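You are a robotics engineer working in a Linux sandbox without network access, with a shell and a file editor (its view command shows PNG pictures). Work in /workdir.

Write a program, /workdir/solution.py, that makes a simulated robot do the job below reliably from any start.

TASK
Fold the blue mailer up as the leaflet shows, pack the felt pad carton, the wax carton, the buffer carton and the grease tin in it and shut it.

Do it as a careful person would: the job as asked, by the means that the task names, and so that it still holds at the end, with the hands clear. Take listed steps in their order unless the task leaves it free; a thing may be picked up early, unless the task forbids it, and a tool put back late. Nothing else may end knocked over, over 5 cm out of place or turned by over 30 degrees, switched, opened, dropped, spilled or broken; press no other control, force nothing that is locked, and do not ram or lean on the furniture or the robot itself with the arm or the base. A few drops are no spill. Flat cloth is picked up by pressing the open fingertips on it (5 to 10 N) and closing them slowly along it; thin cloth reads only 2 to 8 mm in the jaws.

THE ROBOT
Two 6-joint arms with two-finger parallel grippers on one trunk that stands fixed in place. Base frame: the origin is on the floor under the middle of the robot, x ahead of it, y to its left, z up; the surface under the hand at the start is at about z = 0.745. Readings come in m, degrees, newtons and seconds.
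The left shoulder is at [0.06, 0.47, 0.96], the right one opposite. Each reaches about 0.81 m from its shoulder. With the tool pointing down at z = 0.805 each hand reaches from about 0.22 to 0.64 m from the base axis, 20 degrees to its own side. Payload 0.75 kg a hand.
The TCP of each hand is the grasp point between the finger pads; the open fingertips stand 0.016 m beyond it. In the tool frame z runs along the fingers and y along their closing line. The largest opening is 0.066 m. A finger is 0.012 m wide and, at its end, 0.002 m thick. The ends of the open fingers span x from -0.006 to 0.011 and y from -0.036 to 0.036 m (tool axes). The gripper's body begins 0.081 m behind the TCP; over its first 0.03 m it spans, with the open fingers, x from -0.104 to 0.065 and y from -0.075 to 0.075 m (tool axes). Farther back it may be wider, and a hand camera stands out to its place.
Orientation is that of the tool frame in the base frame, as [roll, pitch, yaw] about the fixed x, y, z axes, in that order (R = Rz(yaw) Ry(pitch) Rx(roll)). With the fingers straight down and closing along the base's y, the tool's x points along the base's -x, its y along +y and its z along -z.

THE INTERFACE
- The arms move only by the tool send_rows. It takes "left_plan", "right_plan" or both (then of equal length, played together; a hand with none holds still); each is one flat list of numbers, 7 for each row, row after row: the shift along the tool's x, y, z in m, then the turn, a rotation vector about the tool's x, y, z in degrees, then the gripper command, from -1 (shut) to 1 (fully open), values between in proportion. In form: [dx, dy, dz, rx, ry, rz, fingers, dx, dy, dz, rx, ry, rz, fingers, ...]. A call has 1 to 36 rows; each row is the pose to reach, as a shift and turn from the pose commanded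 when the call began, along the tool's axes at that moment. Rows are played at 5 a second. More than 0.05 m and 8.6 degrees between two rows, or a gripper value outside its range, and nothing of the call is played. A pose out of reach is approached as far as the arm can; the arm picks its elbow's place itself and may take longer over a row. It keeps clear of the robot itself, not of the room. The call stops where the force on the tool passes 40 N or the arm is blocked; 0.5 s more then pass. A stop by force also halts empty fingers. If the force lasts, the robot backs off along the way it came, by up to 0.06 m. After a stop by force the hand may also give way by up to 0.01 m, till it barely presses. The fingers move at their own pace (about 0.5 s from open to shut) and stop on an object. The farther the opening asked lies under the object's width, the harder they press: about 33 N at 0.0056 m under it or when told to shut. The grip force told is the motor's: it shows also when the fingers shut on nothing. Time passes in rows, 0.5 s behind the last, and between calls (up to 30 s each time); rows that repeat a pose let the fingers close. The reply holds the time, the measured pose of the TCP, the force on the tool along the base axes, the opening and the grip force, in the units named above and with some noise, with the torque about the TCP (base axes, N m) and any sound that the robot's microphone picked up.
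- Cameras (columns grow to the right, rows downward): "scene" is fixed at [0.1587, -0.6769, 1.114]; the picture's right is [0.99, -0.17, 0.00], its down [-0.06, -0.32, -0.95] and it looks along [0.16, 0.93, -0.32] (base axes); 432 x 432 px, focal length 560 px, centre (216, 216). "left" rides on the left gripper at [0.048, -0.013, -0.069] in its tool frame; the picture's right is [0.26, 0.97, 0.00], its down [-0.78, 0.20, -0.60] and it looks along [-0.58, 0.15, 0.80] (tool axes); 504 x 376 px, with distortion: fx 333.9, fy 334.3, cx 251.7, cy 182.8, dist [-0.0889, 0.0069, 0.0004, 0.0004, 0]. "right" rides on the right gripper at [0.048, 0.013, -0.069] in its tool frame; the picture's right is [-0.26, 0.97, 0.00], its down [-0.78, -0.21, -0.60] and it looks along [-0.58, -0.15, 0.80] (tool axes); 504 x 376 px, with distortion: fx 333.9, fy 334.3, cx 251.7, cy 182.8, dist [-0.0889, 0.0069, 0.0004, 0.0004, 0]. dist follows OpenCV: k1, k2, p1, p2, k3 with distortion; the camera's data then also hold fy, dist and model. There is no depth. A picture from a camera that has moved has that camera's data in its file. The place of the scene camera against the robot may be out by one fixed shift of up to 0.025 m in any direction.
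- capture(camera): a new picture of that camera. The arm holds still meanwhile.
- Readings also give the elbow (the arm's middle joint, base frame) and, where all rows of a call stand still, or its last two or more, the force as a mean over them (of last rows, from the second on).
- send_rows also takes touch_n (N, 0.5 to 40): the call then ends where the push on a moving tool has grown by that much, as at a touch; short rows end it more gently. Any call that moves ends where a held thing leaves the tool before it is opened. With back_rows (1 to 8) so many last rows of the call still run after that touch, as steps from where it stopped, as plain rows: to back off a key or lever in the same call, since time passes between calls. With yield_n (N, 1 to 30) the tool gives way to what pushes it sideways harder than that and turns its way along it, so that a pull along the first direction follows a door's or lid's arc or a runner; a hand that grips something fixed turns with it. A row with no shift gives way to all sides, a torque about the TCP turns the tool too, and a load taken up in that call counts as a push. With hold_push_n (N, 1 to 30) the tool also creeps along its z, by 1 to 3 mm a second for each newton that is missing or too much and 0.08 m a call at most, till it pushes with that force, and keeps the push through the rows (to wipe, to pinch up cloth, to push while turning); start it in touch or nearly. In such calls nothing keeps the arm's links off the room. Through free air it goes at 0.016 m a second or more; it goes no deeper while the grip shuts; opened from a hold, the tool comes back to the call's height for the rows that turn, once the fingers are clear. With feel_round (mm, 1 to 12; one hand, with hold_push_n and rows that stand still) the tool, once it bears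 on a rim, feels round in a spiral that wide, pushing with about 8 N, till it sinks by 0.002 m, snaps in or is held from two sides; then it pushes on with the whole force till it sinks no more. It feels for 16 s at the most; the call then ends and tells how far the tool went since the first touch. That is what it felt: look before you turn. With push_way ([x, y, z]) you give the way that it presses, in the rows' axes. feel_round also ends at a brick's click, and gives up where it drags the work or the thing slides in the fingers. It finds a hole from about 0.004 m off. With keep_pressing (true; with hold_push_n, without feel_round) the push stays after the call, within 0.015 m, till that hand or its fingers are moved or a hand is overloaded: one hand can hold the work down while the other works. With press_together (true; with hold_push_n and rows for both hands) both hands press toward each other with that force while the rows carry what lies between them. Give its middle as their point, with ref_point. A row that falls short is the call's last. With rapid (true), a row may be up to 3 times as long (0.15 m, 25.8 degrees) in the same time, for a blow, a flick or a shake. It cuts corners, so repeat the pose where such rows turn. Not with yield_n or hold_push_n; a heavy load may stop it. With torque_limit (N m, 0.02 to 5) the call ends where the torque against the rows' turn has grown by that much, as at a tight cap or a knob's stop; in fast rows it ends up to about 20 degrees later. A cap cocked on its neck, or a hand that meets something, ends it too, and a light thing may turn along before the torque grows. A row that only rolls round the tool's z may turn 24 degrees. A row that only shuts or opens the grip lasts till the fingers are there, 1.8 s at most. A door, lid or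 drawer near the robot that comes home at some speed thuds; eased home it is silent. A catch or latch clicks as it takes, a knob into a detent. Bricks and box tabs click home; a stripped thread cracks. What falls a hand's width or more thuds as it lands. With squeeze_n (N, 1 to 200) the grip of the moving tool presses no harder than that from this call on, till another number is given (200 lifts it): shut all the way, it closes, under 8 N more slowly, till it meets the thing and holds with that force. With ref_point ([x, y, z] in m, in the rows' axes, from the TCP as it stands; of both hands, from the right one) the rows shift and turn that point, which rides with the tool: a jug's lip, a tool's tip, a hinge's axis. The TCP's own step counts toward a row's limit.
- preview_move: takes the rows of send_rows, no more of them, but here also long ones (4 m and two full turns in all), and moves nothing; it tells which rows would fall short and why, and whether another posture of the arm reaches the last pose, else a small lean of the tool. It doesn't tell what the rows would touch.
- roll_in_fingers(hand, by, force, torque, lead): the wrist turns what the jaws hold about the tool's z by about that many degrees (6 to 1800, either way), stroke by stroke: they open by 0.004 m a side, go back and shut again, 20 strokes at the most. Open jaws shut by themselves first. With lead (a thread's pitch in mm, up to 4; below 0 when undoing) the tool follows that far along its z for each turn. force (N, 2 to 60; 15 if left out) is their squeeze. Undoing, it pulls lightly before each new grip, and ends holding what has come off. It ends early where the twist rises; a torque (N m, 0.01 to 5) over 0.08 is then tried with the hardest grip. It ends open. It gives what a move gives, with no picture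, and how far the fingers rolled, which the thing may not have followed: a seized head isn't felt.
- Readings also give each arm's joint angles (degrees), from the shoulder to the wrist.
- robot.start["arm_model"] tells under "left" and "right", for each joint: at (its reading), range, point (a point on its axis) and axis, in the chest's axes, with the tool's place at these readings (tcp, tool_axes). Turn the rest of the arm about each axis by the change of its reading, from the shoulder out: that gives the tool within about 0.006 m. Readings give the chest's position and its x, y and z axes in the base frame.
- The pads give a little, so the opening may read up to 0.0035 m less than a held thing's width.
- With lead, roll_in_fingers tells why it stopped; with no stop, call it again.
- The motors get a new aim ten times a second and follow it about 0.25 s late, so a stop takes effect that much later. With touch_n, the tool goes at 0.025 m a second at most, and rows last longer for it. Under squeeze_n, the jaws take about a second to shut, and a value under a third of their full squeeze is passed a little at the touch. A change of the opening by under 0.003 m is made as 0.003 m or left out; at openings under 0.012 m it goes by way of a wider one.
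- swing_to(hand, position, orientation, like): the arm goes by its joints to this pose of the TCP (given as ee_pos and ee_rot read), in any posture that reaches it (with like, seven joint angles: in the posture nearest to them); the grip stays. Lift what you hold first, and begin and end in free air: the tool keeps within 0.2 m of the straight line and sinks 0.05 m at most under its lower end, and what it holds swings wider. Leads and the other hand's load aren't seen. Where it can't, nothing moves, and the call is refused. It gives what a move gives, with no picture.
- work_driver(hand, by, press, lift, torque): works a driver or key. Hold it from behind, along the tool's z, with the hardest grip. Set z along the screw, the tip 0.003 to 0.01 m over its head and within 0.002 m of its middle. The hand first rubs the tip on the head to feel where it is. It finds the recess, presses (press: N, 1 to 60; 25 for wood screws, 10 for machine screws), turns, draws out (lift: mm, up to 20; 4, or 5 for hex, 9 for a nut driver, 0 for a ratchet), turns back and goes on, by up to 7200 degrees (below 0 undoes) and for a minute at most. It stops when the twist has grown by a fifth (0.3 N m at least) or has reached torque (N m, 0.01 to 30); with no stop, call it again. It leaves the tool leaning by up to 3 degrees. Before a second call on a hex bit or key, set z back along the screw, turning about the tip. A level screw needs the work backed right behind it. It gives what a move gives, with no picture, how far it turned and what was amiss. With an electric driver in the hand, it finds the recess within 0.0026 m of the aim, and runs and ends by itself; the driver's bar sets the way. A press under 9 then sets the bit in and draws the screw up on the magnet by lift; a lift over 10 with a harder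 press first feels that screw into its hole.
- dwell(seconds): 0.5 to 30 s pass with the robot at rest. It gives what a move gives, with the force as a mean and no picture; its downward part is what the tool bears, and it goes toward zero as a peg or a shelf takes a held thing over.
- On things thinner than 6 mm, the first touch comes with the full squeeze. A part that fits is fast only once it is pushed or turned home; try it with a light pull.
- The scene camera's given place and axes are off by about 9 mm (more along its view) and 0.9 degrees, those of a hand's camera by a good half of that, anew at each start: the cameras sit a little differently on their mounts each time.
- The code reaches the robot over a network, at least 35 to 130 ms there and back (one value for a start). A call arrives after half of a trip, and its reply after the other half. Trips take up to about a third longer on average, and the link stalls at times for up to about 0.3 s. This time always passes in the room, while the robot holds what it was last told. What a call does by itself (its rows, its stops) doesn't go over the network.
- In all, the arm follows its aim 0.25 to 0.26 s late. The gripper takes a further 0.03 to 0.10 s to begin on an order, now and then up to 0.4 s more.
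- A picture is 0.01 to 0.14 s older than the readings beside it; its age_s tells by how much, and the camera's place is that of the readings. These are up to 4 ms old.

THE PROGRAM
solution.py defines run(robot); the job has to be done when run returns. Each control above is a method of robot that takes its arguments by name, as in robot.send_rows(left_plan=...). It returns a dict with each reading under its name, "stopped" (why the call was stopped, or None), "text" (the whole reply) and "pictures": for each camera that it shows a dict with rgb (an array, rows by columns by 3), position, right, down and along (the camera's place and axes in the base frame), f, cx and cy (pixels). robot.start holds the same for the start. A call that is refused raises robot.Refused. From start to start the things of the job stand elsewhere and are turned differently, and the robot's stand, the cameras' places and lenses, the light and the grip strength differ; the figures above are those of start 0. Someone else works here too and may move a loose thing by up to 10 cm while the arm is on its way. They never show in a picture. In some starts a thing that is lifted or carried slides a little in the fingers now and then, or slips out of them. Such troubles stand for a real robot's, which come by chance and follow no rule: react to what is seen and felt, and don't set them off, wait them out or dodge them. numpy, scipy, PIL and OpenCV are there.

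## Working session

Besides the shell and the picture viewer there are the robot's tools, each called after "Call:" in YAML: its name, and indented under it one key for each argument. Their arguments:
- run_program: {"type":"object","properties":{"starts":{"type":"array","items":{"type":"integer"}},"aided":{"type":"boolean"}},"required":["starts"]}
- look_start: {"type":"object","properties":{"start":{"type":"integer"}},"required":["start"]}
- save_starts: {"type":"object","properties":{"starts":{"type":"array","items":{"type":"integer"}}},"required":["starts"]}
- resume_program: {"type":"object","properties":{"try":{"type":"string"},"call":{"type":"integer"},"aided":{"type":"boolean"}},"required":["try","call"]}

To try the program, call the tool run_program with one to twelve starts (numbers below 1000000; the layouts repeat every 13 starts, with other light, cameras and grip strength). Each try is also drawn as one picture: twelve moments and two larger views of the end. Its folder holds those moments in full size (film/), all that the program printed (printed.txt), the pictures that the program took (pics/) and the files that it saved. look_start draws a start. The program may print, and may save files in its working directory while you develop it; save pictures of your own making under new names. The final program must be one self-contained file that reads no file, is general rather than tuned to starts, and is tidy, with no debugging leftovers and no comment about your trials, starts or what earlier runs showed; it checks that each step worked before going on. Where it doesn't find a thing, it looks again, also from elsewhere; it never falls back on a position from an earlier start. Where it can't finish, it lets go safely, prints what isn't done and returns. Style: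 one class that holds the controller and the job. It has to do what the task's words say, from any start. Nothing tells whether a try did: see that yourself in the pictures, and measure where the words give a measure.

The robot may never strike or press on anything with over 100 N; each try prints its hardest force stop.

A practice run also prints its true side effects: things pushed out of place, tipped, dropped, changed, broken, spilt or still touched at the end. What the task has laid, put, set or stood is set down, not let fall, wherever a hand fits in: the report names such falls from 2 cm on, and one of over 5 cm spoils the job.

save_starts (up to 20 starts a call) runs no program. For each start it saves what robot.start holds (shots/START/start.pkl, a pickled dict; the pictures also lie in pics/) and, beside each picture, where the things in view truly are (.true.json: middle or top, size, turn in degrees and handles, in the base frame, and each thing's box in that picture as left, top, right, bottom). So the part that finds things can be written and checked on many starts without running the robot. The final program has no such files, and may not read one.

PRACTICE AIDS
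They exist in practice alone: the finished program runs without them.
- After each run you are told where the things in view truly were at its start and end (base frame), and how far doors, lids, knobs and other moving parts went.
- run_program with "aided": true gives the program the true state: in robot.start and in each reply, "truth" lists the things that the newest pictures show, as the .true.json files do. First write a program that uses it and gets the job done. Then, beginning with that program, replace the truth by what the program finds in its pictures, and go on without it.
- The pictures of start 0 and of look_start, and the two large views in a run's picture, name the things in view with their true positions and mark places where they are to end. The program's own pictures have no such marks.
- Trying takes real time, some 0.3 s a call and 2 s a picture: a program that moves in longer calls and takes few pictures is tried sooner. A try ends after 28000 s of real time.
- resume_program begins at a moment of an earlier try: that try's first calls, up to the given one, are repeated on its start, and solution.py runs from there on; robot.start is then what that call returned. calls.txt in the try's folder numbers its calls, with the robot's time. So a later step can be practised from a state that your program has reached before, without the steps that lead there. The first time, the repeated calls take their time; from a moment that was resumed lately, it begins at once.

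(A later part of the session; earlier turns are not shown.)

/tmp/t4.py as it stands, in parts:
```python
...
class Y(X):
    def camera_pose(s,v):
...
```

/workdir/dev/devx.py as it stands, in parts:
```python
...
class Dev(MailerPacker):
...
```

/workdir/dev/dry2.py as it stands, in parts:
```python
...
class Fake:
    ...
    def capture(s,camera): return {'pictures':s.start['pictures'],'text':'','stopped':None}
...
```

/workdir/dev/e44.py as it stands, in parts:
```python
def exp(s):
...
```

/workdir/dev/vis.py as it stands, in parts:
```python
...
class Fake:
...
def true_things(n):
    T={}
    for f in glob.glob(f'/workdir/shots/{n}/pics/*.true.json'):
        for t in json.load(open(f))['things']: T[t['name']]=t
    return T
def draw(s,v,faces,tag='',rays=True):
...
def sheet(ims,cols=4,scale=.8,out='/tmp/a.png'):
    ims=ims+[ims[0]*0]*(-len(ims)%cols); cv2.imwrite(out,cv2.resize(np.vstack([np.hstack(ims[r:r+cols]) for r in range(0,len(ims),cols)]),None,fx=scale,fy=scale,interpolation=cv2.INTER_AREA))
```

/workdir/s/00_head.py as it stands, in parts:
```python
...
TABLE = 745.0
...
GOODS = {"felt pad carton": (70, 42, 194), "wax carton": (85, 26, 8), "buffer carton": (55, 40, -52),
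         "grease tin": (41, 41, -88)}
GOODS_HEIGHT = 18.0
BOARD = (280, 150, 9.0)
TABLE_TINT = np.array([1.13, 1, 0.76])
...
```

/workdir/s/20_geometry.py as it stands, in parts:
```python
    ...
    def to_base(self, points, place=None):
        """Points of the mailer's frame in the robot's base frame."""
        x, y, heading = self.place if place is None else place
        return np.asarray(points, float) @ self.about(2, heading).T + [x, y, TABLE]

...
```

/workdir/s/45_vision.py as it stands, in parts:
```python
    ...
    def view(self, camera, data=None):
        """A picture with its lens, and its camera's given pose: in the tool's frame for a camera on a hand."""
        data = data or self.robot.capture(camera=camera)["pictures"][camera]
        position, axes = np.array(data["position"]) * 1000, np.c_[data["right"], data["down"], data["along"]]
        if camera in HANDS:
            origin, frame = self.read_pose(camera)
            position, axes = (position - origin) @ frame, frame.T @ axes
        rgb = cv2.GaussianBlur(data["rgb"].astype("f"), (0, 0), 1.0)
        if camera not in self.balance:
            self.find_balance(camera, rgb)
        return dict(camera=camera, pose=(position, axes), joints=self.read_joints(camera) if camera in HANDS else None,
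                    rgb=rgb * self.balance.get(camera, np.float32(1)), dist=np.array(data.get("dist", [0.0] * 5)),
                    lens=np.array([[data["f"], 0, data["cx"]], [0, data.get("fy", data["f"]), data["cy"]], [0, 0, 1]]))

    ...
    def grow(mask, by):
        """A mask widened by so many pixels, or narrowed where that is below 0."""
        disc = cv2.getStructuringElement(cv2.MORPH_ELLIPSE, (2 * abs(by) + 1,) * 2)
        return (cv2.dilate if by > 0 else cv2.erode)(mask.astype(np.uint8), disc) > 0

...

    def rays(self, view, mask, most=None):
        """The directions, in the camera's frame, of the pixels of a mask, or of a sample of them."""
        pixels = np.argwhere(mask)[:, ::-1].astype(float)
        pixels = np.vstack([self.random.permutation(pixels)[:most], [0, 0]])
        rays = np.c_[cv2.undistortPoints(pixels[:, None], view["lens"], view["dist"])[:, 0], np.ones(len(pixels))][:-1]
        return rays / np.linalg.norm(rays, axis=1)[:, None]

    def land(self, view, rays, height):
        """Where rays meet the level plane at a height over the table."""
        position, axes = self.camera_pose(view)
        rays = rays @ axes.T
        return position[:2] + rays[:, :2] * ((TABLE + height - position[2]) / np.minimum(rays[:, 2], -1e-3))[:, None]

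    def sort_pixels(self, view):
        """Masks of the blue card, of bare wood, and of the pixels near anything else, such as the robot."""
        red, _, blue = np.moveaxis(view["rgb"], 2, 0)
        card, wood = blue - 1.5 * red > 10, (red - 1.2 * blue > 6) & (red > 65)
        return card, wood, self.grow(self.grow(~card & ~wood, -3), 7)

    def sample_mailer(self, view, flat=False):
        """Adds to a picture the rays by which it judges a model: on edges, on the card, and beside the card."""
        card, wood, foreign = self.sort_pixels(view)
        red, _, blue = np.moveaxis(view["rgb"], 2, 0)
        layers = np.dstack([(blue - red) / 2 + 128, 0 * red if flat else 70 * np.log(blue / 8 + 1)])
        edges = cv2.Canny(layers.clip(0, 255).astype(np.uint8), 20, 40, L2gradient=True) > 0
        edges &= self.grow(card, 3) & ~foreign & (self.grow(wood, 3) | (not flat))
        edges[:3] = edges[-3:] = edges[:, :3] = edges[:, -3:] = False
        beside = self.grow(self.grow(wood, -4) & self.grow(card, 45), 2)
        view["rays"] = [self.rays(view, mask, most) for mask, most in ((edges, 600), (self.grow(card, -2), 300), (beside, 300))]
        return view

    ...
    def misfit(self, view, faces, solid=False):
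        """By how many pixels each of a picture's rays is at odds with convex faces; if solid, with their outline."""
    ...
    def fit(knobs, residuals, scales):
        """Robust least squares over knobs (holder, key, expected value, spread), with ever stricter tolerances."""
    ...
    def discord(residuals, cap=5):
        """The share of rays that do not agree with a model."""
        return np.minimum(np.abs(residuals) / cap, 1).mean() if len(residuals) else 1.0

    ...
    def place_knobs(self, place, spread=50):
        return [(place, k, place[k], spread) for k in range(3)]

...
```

View /tmp/a.png

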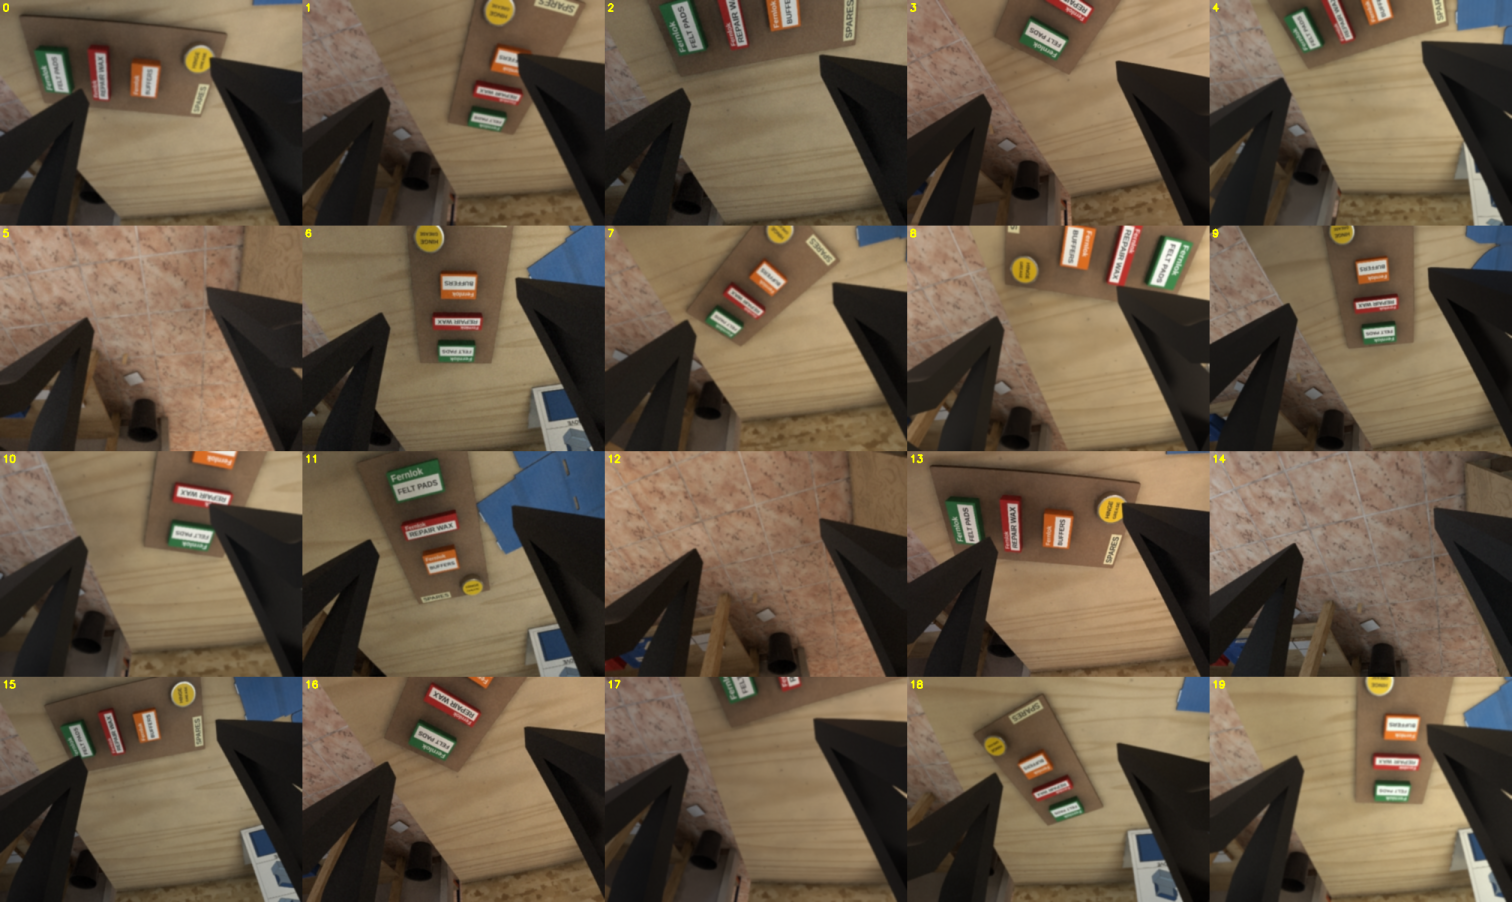

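```bash
cd /workdir; python3 - <<'P'
f='s/45_vision.py'; t=open(f).read()
t=t.replace('''        data = data or self.robot.capture(camera=camera)["pictures"][camera]
''','''        if data is None:
            self.last = self.robot.capture(camera=camera)
            data = self.last["pictures"][camera]
''')
t=t.replace("edges &= self.grow(card, 3) & ~foreign & (self.grow(wood, 3) | (not flat))","edges &= self.grow(card, 3) & ~foreign & (self.grow(self.grow(wood, -5), 9) | (not flat))")
open(f,'w').write(t)
open('s/47_goods.py','w').write('''
    def find_goods(self, view, name, height):
        """The place of one of the goods in a picture, if it is seen whole, standing at that height; else None."""
        length, width, tint = GOODS[name]
        red, green, blue = np.moveaxis(np.log((view["rgb"] + 6) / TABLE_TINT), 2, 0)
        hue = (red - green + 1j * (blue - green)) * np.exp(-1j * np.radians(tint))
        mask = (hue.real > 0.35) & (np.abs(np.angle(hue, True)) < 20) & (view["rgb"].max(2) > 35)
        count, labels = cv2.connectedComponents(self.grow(mask, 4).astype(np.uint8))
        for label in range(1, count):
            blob = mask & (labels == label)
            if blob.sum() > 150:
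                spots = self.land(view, self.rays(view, blob), height + GOODS_HEIGHT * (1 if length == width else 0.5))
                middle, size, heading = cv2.minAreaRect(spots.astype("f"))
                excess = np.sort(size) - [width, length]
                if excess.min() > -8 and excess.max() < 14:
                    return np.array([*middle, heading + 90 * (size[0] < size[1])])
        return None

    def box_corners(self, place, length, width, height):
        return self.to_base([(u * length / 2, v * width / 2, height) for u, v in ((1, 1), (-1, 1), (-1, -1), (1, -1))], place)

    def find_board(self, view, middle):
        """The place of the board, which lies round a point, in a picture; None if it is not made out."""
        card, wood, foreign = self.sort_pixels(view)
        shade = np.log(view["rgb"][..., 1] + 6)
        spots = self.land(view, self.rays(view, np.ones_like(card), ordered=True), BOARD[2]).reshape(*card.shape, 2)
        away = np.linalg.norm(spots - middle, axis=2)
        if (wood & (away < 70)).sum() < 300:
            return None
        shade -= np.median(shade[wood & (away < 70)])
        board = self.grow(wood & (np.abs(shade) < 0.2) & (away < 220), -2)
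        table = self.grow(wood & (shade > 0.3) & (away < 260), -3) | card
        edges = cv2.Canny((128 + 120 * shade).clip(0, 255).astype(np.uint8), 25, 50, L2gradient=True) > 0
        edges &= self.grow(board, 5) & self.grow(table, 7) & ~foreign
        view["rays"] = [self.rays(view, mask, 400) for mask in (edges, board, table & self.grow(board, 30))]
        best = (0.3, None)
        for heading in range(0, 180, 45):
            place = np.array([*middle, heading], float)

            def residuals():
                return self.misfit(view, [self.box_corners(place, *BOARD)], True)

            self.fit(self.place_knobs(place, 200), residuals, (60, 40, 30, 20, 12, 8, 4, 2))
            best = min(best, (self.discord(residuals()), place), key=lambda pair: pair[0])
        self.note2 = best[0]
        return best[1]
''')
t=open(f).read()
t=t.replace('''    def rays(self, view, mask, most=None):
        """The directions, in the camera's frame, of the pixels of a mask, or of a sample of them."""
        pixels = np.argwhere(mask)[:, ::-1].astype(float)
        pixels = np.vstack([self.random.permutation(pixels)[:most], [0, 0]])
''','''    def rays(self, view, mask, most=None):
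        """The directions, in the camera's frame, of the pixels of a mask, or of a sample of them."""
        pixels = np.argwhere(mask)[:, ::-1].astype(float)
        pixels = np.vstack([self.random.permutation(pixels)[:most] if most else pixels, [0, 0]])
''')
open(f,'w').write(t)
t=open('s/47_goods.py').read().replace(", ordered=True","")
open('s/47_goods.py','w').write(t)
P
cat > /tmp/t7.py <<'E'
exec(open('/workdir/dev/vis.py').read())
ims=[]
for n in range(33):
    r=Fake(n); s=Dev(r); T=true_things(n); t=time.time()
    v=s.view('right',r.start['pictures']['right']); G={k:s.find_goods(v,k,9) for k in GOODS}; F=[]; o=''
    for k,g in G.items():
        if g is not None and k in T: F.append(s.box_corners(g,*GOODS[k][:2],27)); o+=' %s'%(g[:2]-np.array(T[k]['centre'][:2])*1000).round()+'%.0f'%((g[2]-T[k]['yaw']+45)%90-45)
        else: o+=' -' if g is None else ' ??'
    L=[g[:2] for g in G.values() if g is not None]; s.note2=0
    b=s.find_board(v,np.mean(L,0)) if L else None
    if b is not None: F.append(s.box_corners(b,*BOARD))
    print(n,o,'|',None if b is None or 'spares board' not in T else (b[:2]-np.array(T['spares board']['centre'][:2])*1000).round(),'%.2f %.1fs'%(s.note2,time.time()-t))
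    if len(L)>1: ims.append(draw(s,v,F,str(n)))
sheet(ims[:20],5,.6)
E
python3 /tmp/t7.py
```

```text
0  [-13.   6.]2 [-15.   4.]2 [-15.   2.]-0 - | None 0.30 0.2s
1  [-39.  25.]-1 [-30.  23.]-1 [-26.  19.]-1 - | None 0.30 0.2s
2  [ -7. -13.]-4 - - - | [-67. -90.] 0.18 0.3s
3  [-12.  -6.]6 - - - | [-24. -14.] 0.05 0.2s
4  [-48.  32.]-4 [-36.  28.]-4 - - | [-112.  -36.] 0.09 0.3s
5  - - - - | None 0.00 0.1s
6  [  4. -24.]-4 [  3. -19.]-3 [  3. -15.]-3 [  2. -10.]-4 | None 0.30 0.3s
7  [-27.  14.]3 [-25.  11.]2 [-23.   9.]2 - | None 0.30 0.3s
8  [18.  6.]1 [20.  5.]1 [18.  6.]0 [16.  9.]1 | [22. 14.] 0.24 0.2s
9  [16. 19.]5 [12. 13.]5 [9. 7.]6 - | [52.  4.] 0.23 0.3s
10  [-2. -7.]-5 [ 2. -1.]-4 - - | [82. 33.] 0.06 0.3s
11  [  8. -34.]1 [  9. -36.]2 [ 10. -34.]-0 [ 11. -32.]-12 | [ -1. -34.] 0.25 0.4s
12  - - - - | None 0.00 0.1s
13  [-15.   6.]3 [-16.   5.]1 [-17.   4.]1 - | [ 23. -69.] 0.18 0.2s
14  - - - - | None 0.00 0.2s
15  [-12. -20.]-1 [ -9. -18.]-3 [ -6. -18.]-3 - | [-27. -27.] 0.27 0.3s
16  [-12.   1.]7 [-15.  -4.]6 - - | [68. -2.] 0.12 0.3s
17  - - - - | None 0.00 0.1s
18  [-21. -30.]-9 [-18. -22.]-9 [-17. -13.]-9 [-23.  -4.]-36 | [ -9. -11.] 0.23 0.2s
19  [  5. -21.]-5 [  5. -16.]-5 [  7. -12.]-5 - | [ 39. -26.] 0.22 0.2s
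20  [-32.  12.]2 [-28.   9.]2 [-26.   7.]2 - | None 0.30 0.3s
21  [16. 23.]-1 [15. 20.]-0 [12. 19.]2 [10. 19.]2 | [13. 23.] 0.21 0.2s
22  [22. 18.]5 [18. 13.]5 - - | [54.  4.] 0.24 0.3s
23  [-6. -7.]-4 [-2. -3.]-4 [1. 1.]-4 - | [-8.  1.] 0.22 0.3s
24  [ 21. -41.]2 [ 21. -42.]2 - [ 20. -40.]-12 | None 0.18 0.2s
25  [-14.  10.]1 [-15.  14.]2 [-17.  17.]2 - | [-15.  12.] 0.13 0.2s
26  [-7.  6.]3 [-5.  6.]2 [-11.   8.]2 - | [-14.  13.] 0.15 0.3s
27  - [-47.  27.]0 - - | None 0.30 0.3s
28  [ -9. -21.]-1 [ -5. -20.]-4 [ -1. -21.]-3 - | None 0.30 0.3s
29  [-6.  3.]7 [-8. -3.]6 [-11.  -7.]6 - | [-19.  -5.] 0.17 0.3s
30  [-34.  34.]-6 - - - | [-86. -28.] 0.13 0.3s
31  [ -5. -30.]-9 [ -6. -21.]-9 [ -7. -12.]-9 [-18.  -4.]-17 | [  4. -10.] 0.30 0.2s
32  [  6. -21.]-2 [  6. -17.]-3 [  8. -14.]-3 - | [ 35. -27.] 0.23 0.3s
```

View /tmp/a.png

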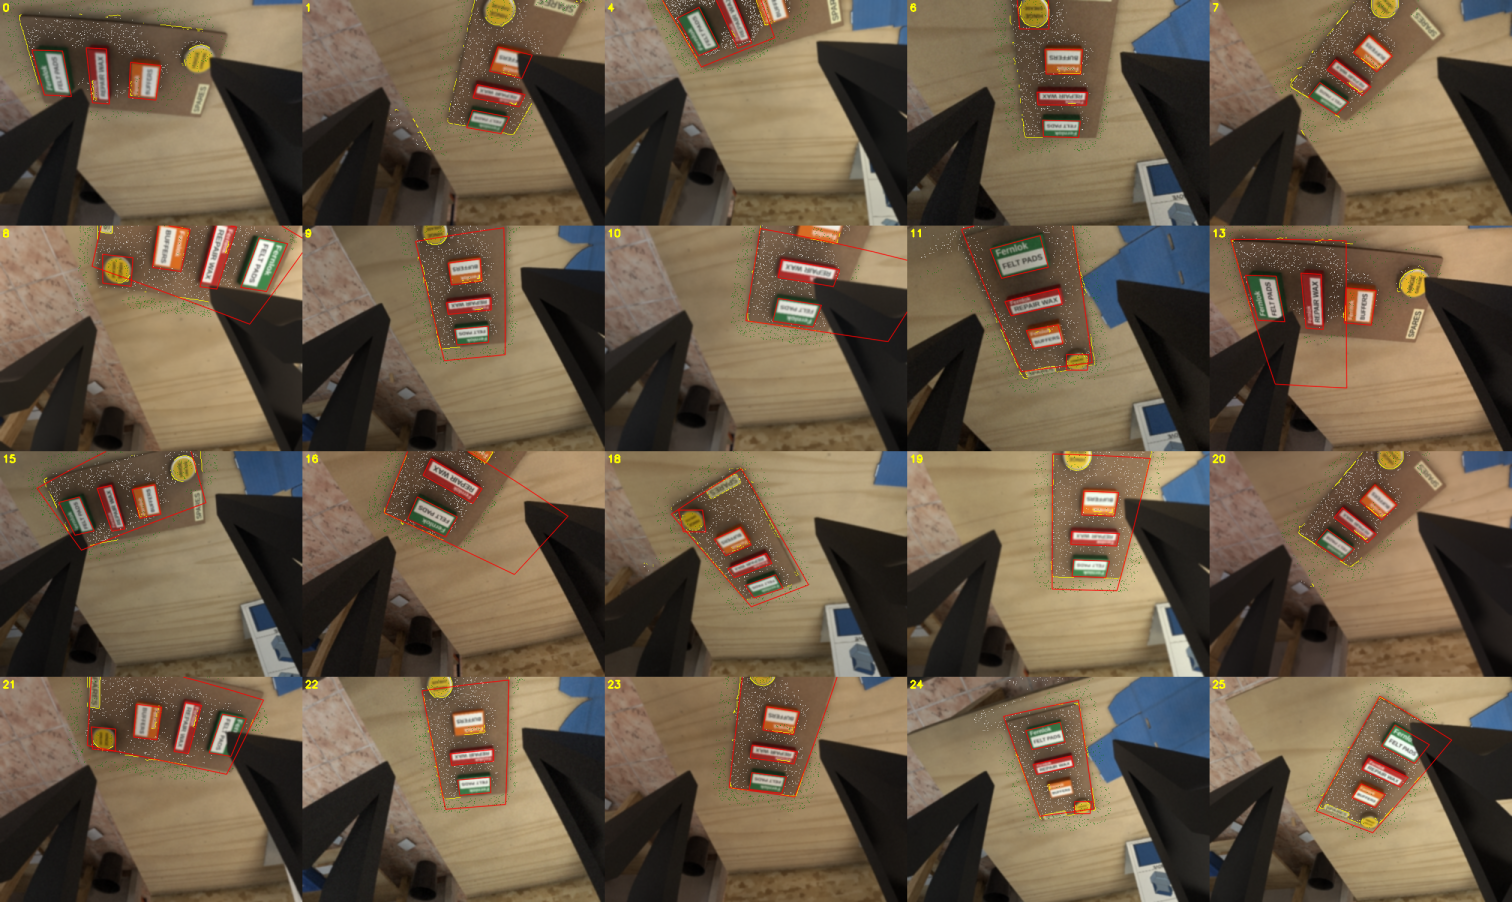

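```bash
cd /workdir; python3 - <<'P'
t=open('s/47_goods.py').read()
t=t[:t.index('    def find_board')]+'''    def find_board(self, view, middle):
        """Searches a top view round a point for the board, a rectangle darker than the table; None if it is not there."""
        position, axes = self.camera_pose(view)
        grid = np.stack(np.meshgrid(*middle[:, None] + np.arange(-250, 251, 2), [TABLE + BOARD[2]]), -1).reshape(-1, 3)
        pixels = cv2.projectPoints((grid - position) @ axes, np.zeros(3), np.zeros(3), view["lens"], view["dist"])[0]
        red, green, blue = np.moveaxis(view["rgb"], 2, 0)
        shade = np.where(self.grow((red > 1.15 * blue + 3) & (red > 45), -2), np.log(green + 6), np.nan)
        top = cv2.remap(shade, pixels.reshape(251, 251, 2).astype("f"), None, cv2.INTER_LINEAR, borderValue=np.nan)
        length, width, best = BOARD[0] // 2, BOARD[1] // 2, (0.35, None)
        for heading in range(0, 180, 2):
            turn = cv2.getRotationMatrix2D((125, 125), heading, 1)
            rises = np.gradient(cv2.warpAffine(top, turn, top.shape, borderValue=np.nan))
            sides, ends = (cv2.blur(np.nan_to_num(np.clip(rise / 0.06, -1, 1)), size)
                           for rise, size in zip(rises, ((length, 2), (2, width))))
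            score = (np.roll(sides, -width // 2, 0) - np.roll(sides, width // 2, 0)
                     + np.roll(ends, -length // 2, 1) - np.roll(ends, length // 2, 1))[70:181, 70:181] / 4
            _, most, _, cell = cv2.minMaxLoc(score)
            if most > best[0]:
                best = (most, np.r_[middle + 2 * (np.array(cell) - 55) @ turn[:, :2], heading])
        self.note2 = best[0]
        return best[1]
'''
open('s/47_goods.py','w').write(t)
P
python3 /tmp/t7.py | cut -d'|' -f2 | paste -sd' '; python3 -c "
exec(open('/workdir/dev/vis.py').read()); T=true_things(0)
for k in T:
    if 'mailer ' not in k or 'inside' in k: print(k,{a:b for a,b in T[k].items() if a not in('name','box')})"
```

```text
 [-20.  12.] 0.61 0.3s  [-10.  10.] 0.38 0.3s  [-2. -9.] 0.51 0.3s  [-23. -12.] 0.42 0.2s  [-42.  37.] 0.46 0.2s  None 0.00 0.1s  [  4. -18.] 0.55 0.2s  [-32.  16.] 0.69 0.3s  [16.  7.] 0.44 0.3s  [14. 10.] 0.55 0.2s  [-3. -0.] 0.45 0.3s  [ -7. -42.] 0.42 0.3s  None 0.00 0.1s  [-23.   7.] 0.68 0.3s  None 0.00 0.1s  [-12. -17.] 0.70 0.3s  [-25.  -3.] 0.48 0.2s  None 0.00 0.1s  [-17. -13.] 0.69 0.3s  [  5. -16.] 0.57 0.3s  [-36.  15.] 0.64 0.3s  [11. 21.] 0.44 0.3s  [21.  9.] 0.58 0.2s  [-8. -1.] 0.60 0.3s  None 0.69 0.2s  [-19.  13.] 0.61 0.2s  [-13.  14.] 0.58 0.3s  None 0.60 0.2s  [ -7. -19.] 0.80 0.2s  [-17.  -3.] 0.56 0.2s  [-22.  42.] 0.45 0.3s  [-12. -14.] 0.53 0.3s  [  5. -20.] 0.53 0.2s
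blue mailer {'centre': [0.284, 0.305, 0.746], 'size': [0.206, 0.123, 0.003], 'yaw': -96.0, 'tilt': 0, 'foot_top_z': [0.745, 0.748]}
felt pad carton {'centre': [0.331, -0.221, 0.763], 'size': [0.07, 0.042, 0.018], 'yaw': 160.0, 'tilt': 0, 'foot_top_z': [0.754, 0.772]}
blue mailer inside {'top': [0.288, 0.305, 0.748], 'size': [0.162, 0.096], 'yaw': -96.0}
wax carton {'centre': [0.354, -0.157, 0.763], 'size': [0.085, 0.026, 0.018], 'yaw': 160.0, 'tilt': 0, 'foot_top_z': [0.754, 0.772]}
buffer carton {'centre': [0.376, -0.095, 0.763], 'size': [0.055, 0.04, 0.018], 'yaw': 160.0, 'tilt': 0, 'foot_top_z': [0.754, 0.772]}
grease tin {'centre': [0.361, -0.015, 0.763], 'size': [0.041, 0.041, 0.018], 'yaw': 160.0, 'tilt': 0, 'foot_top_z': [0.754, 0.772]}
spares board {'centre': [0.364, -0.129, 0.749], 'size': [0.15, 0.28, 0.009], 'yaw': 160.0, 'tilt': 0, 'foot_top_z': [0.745, 0.754]}
```

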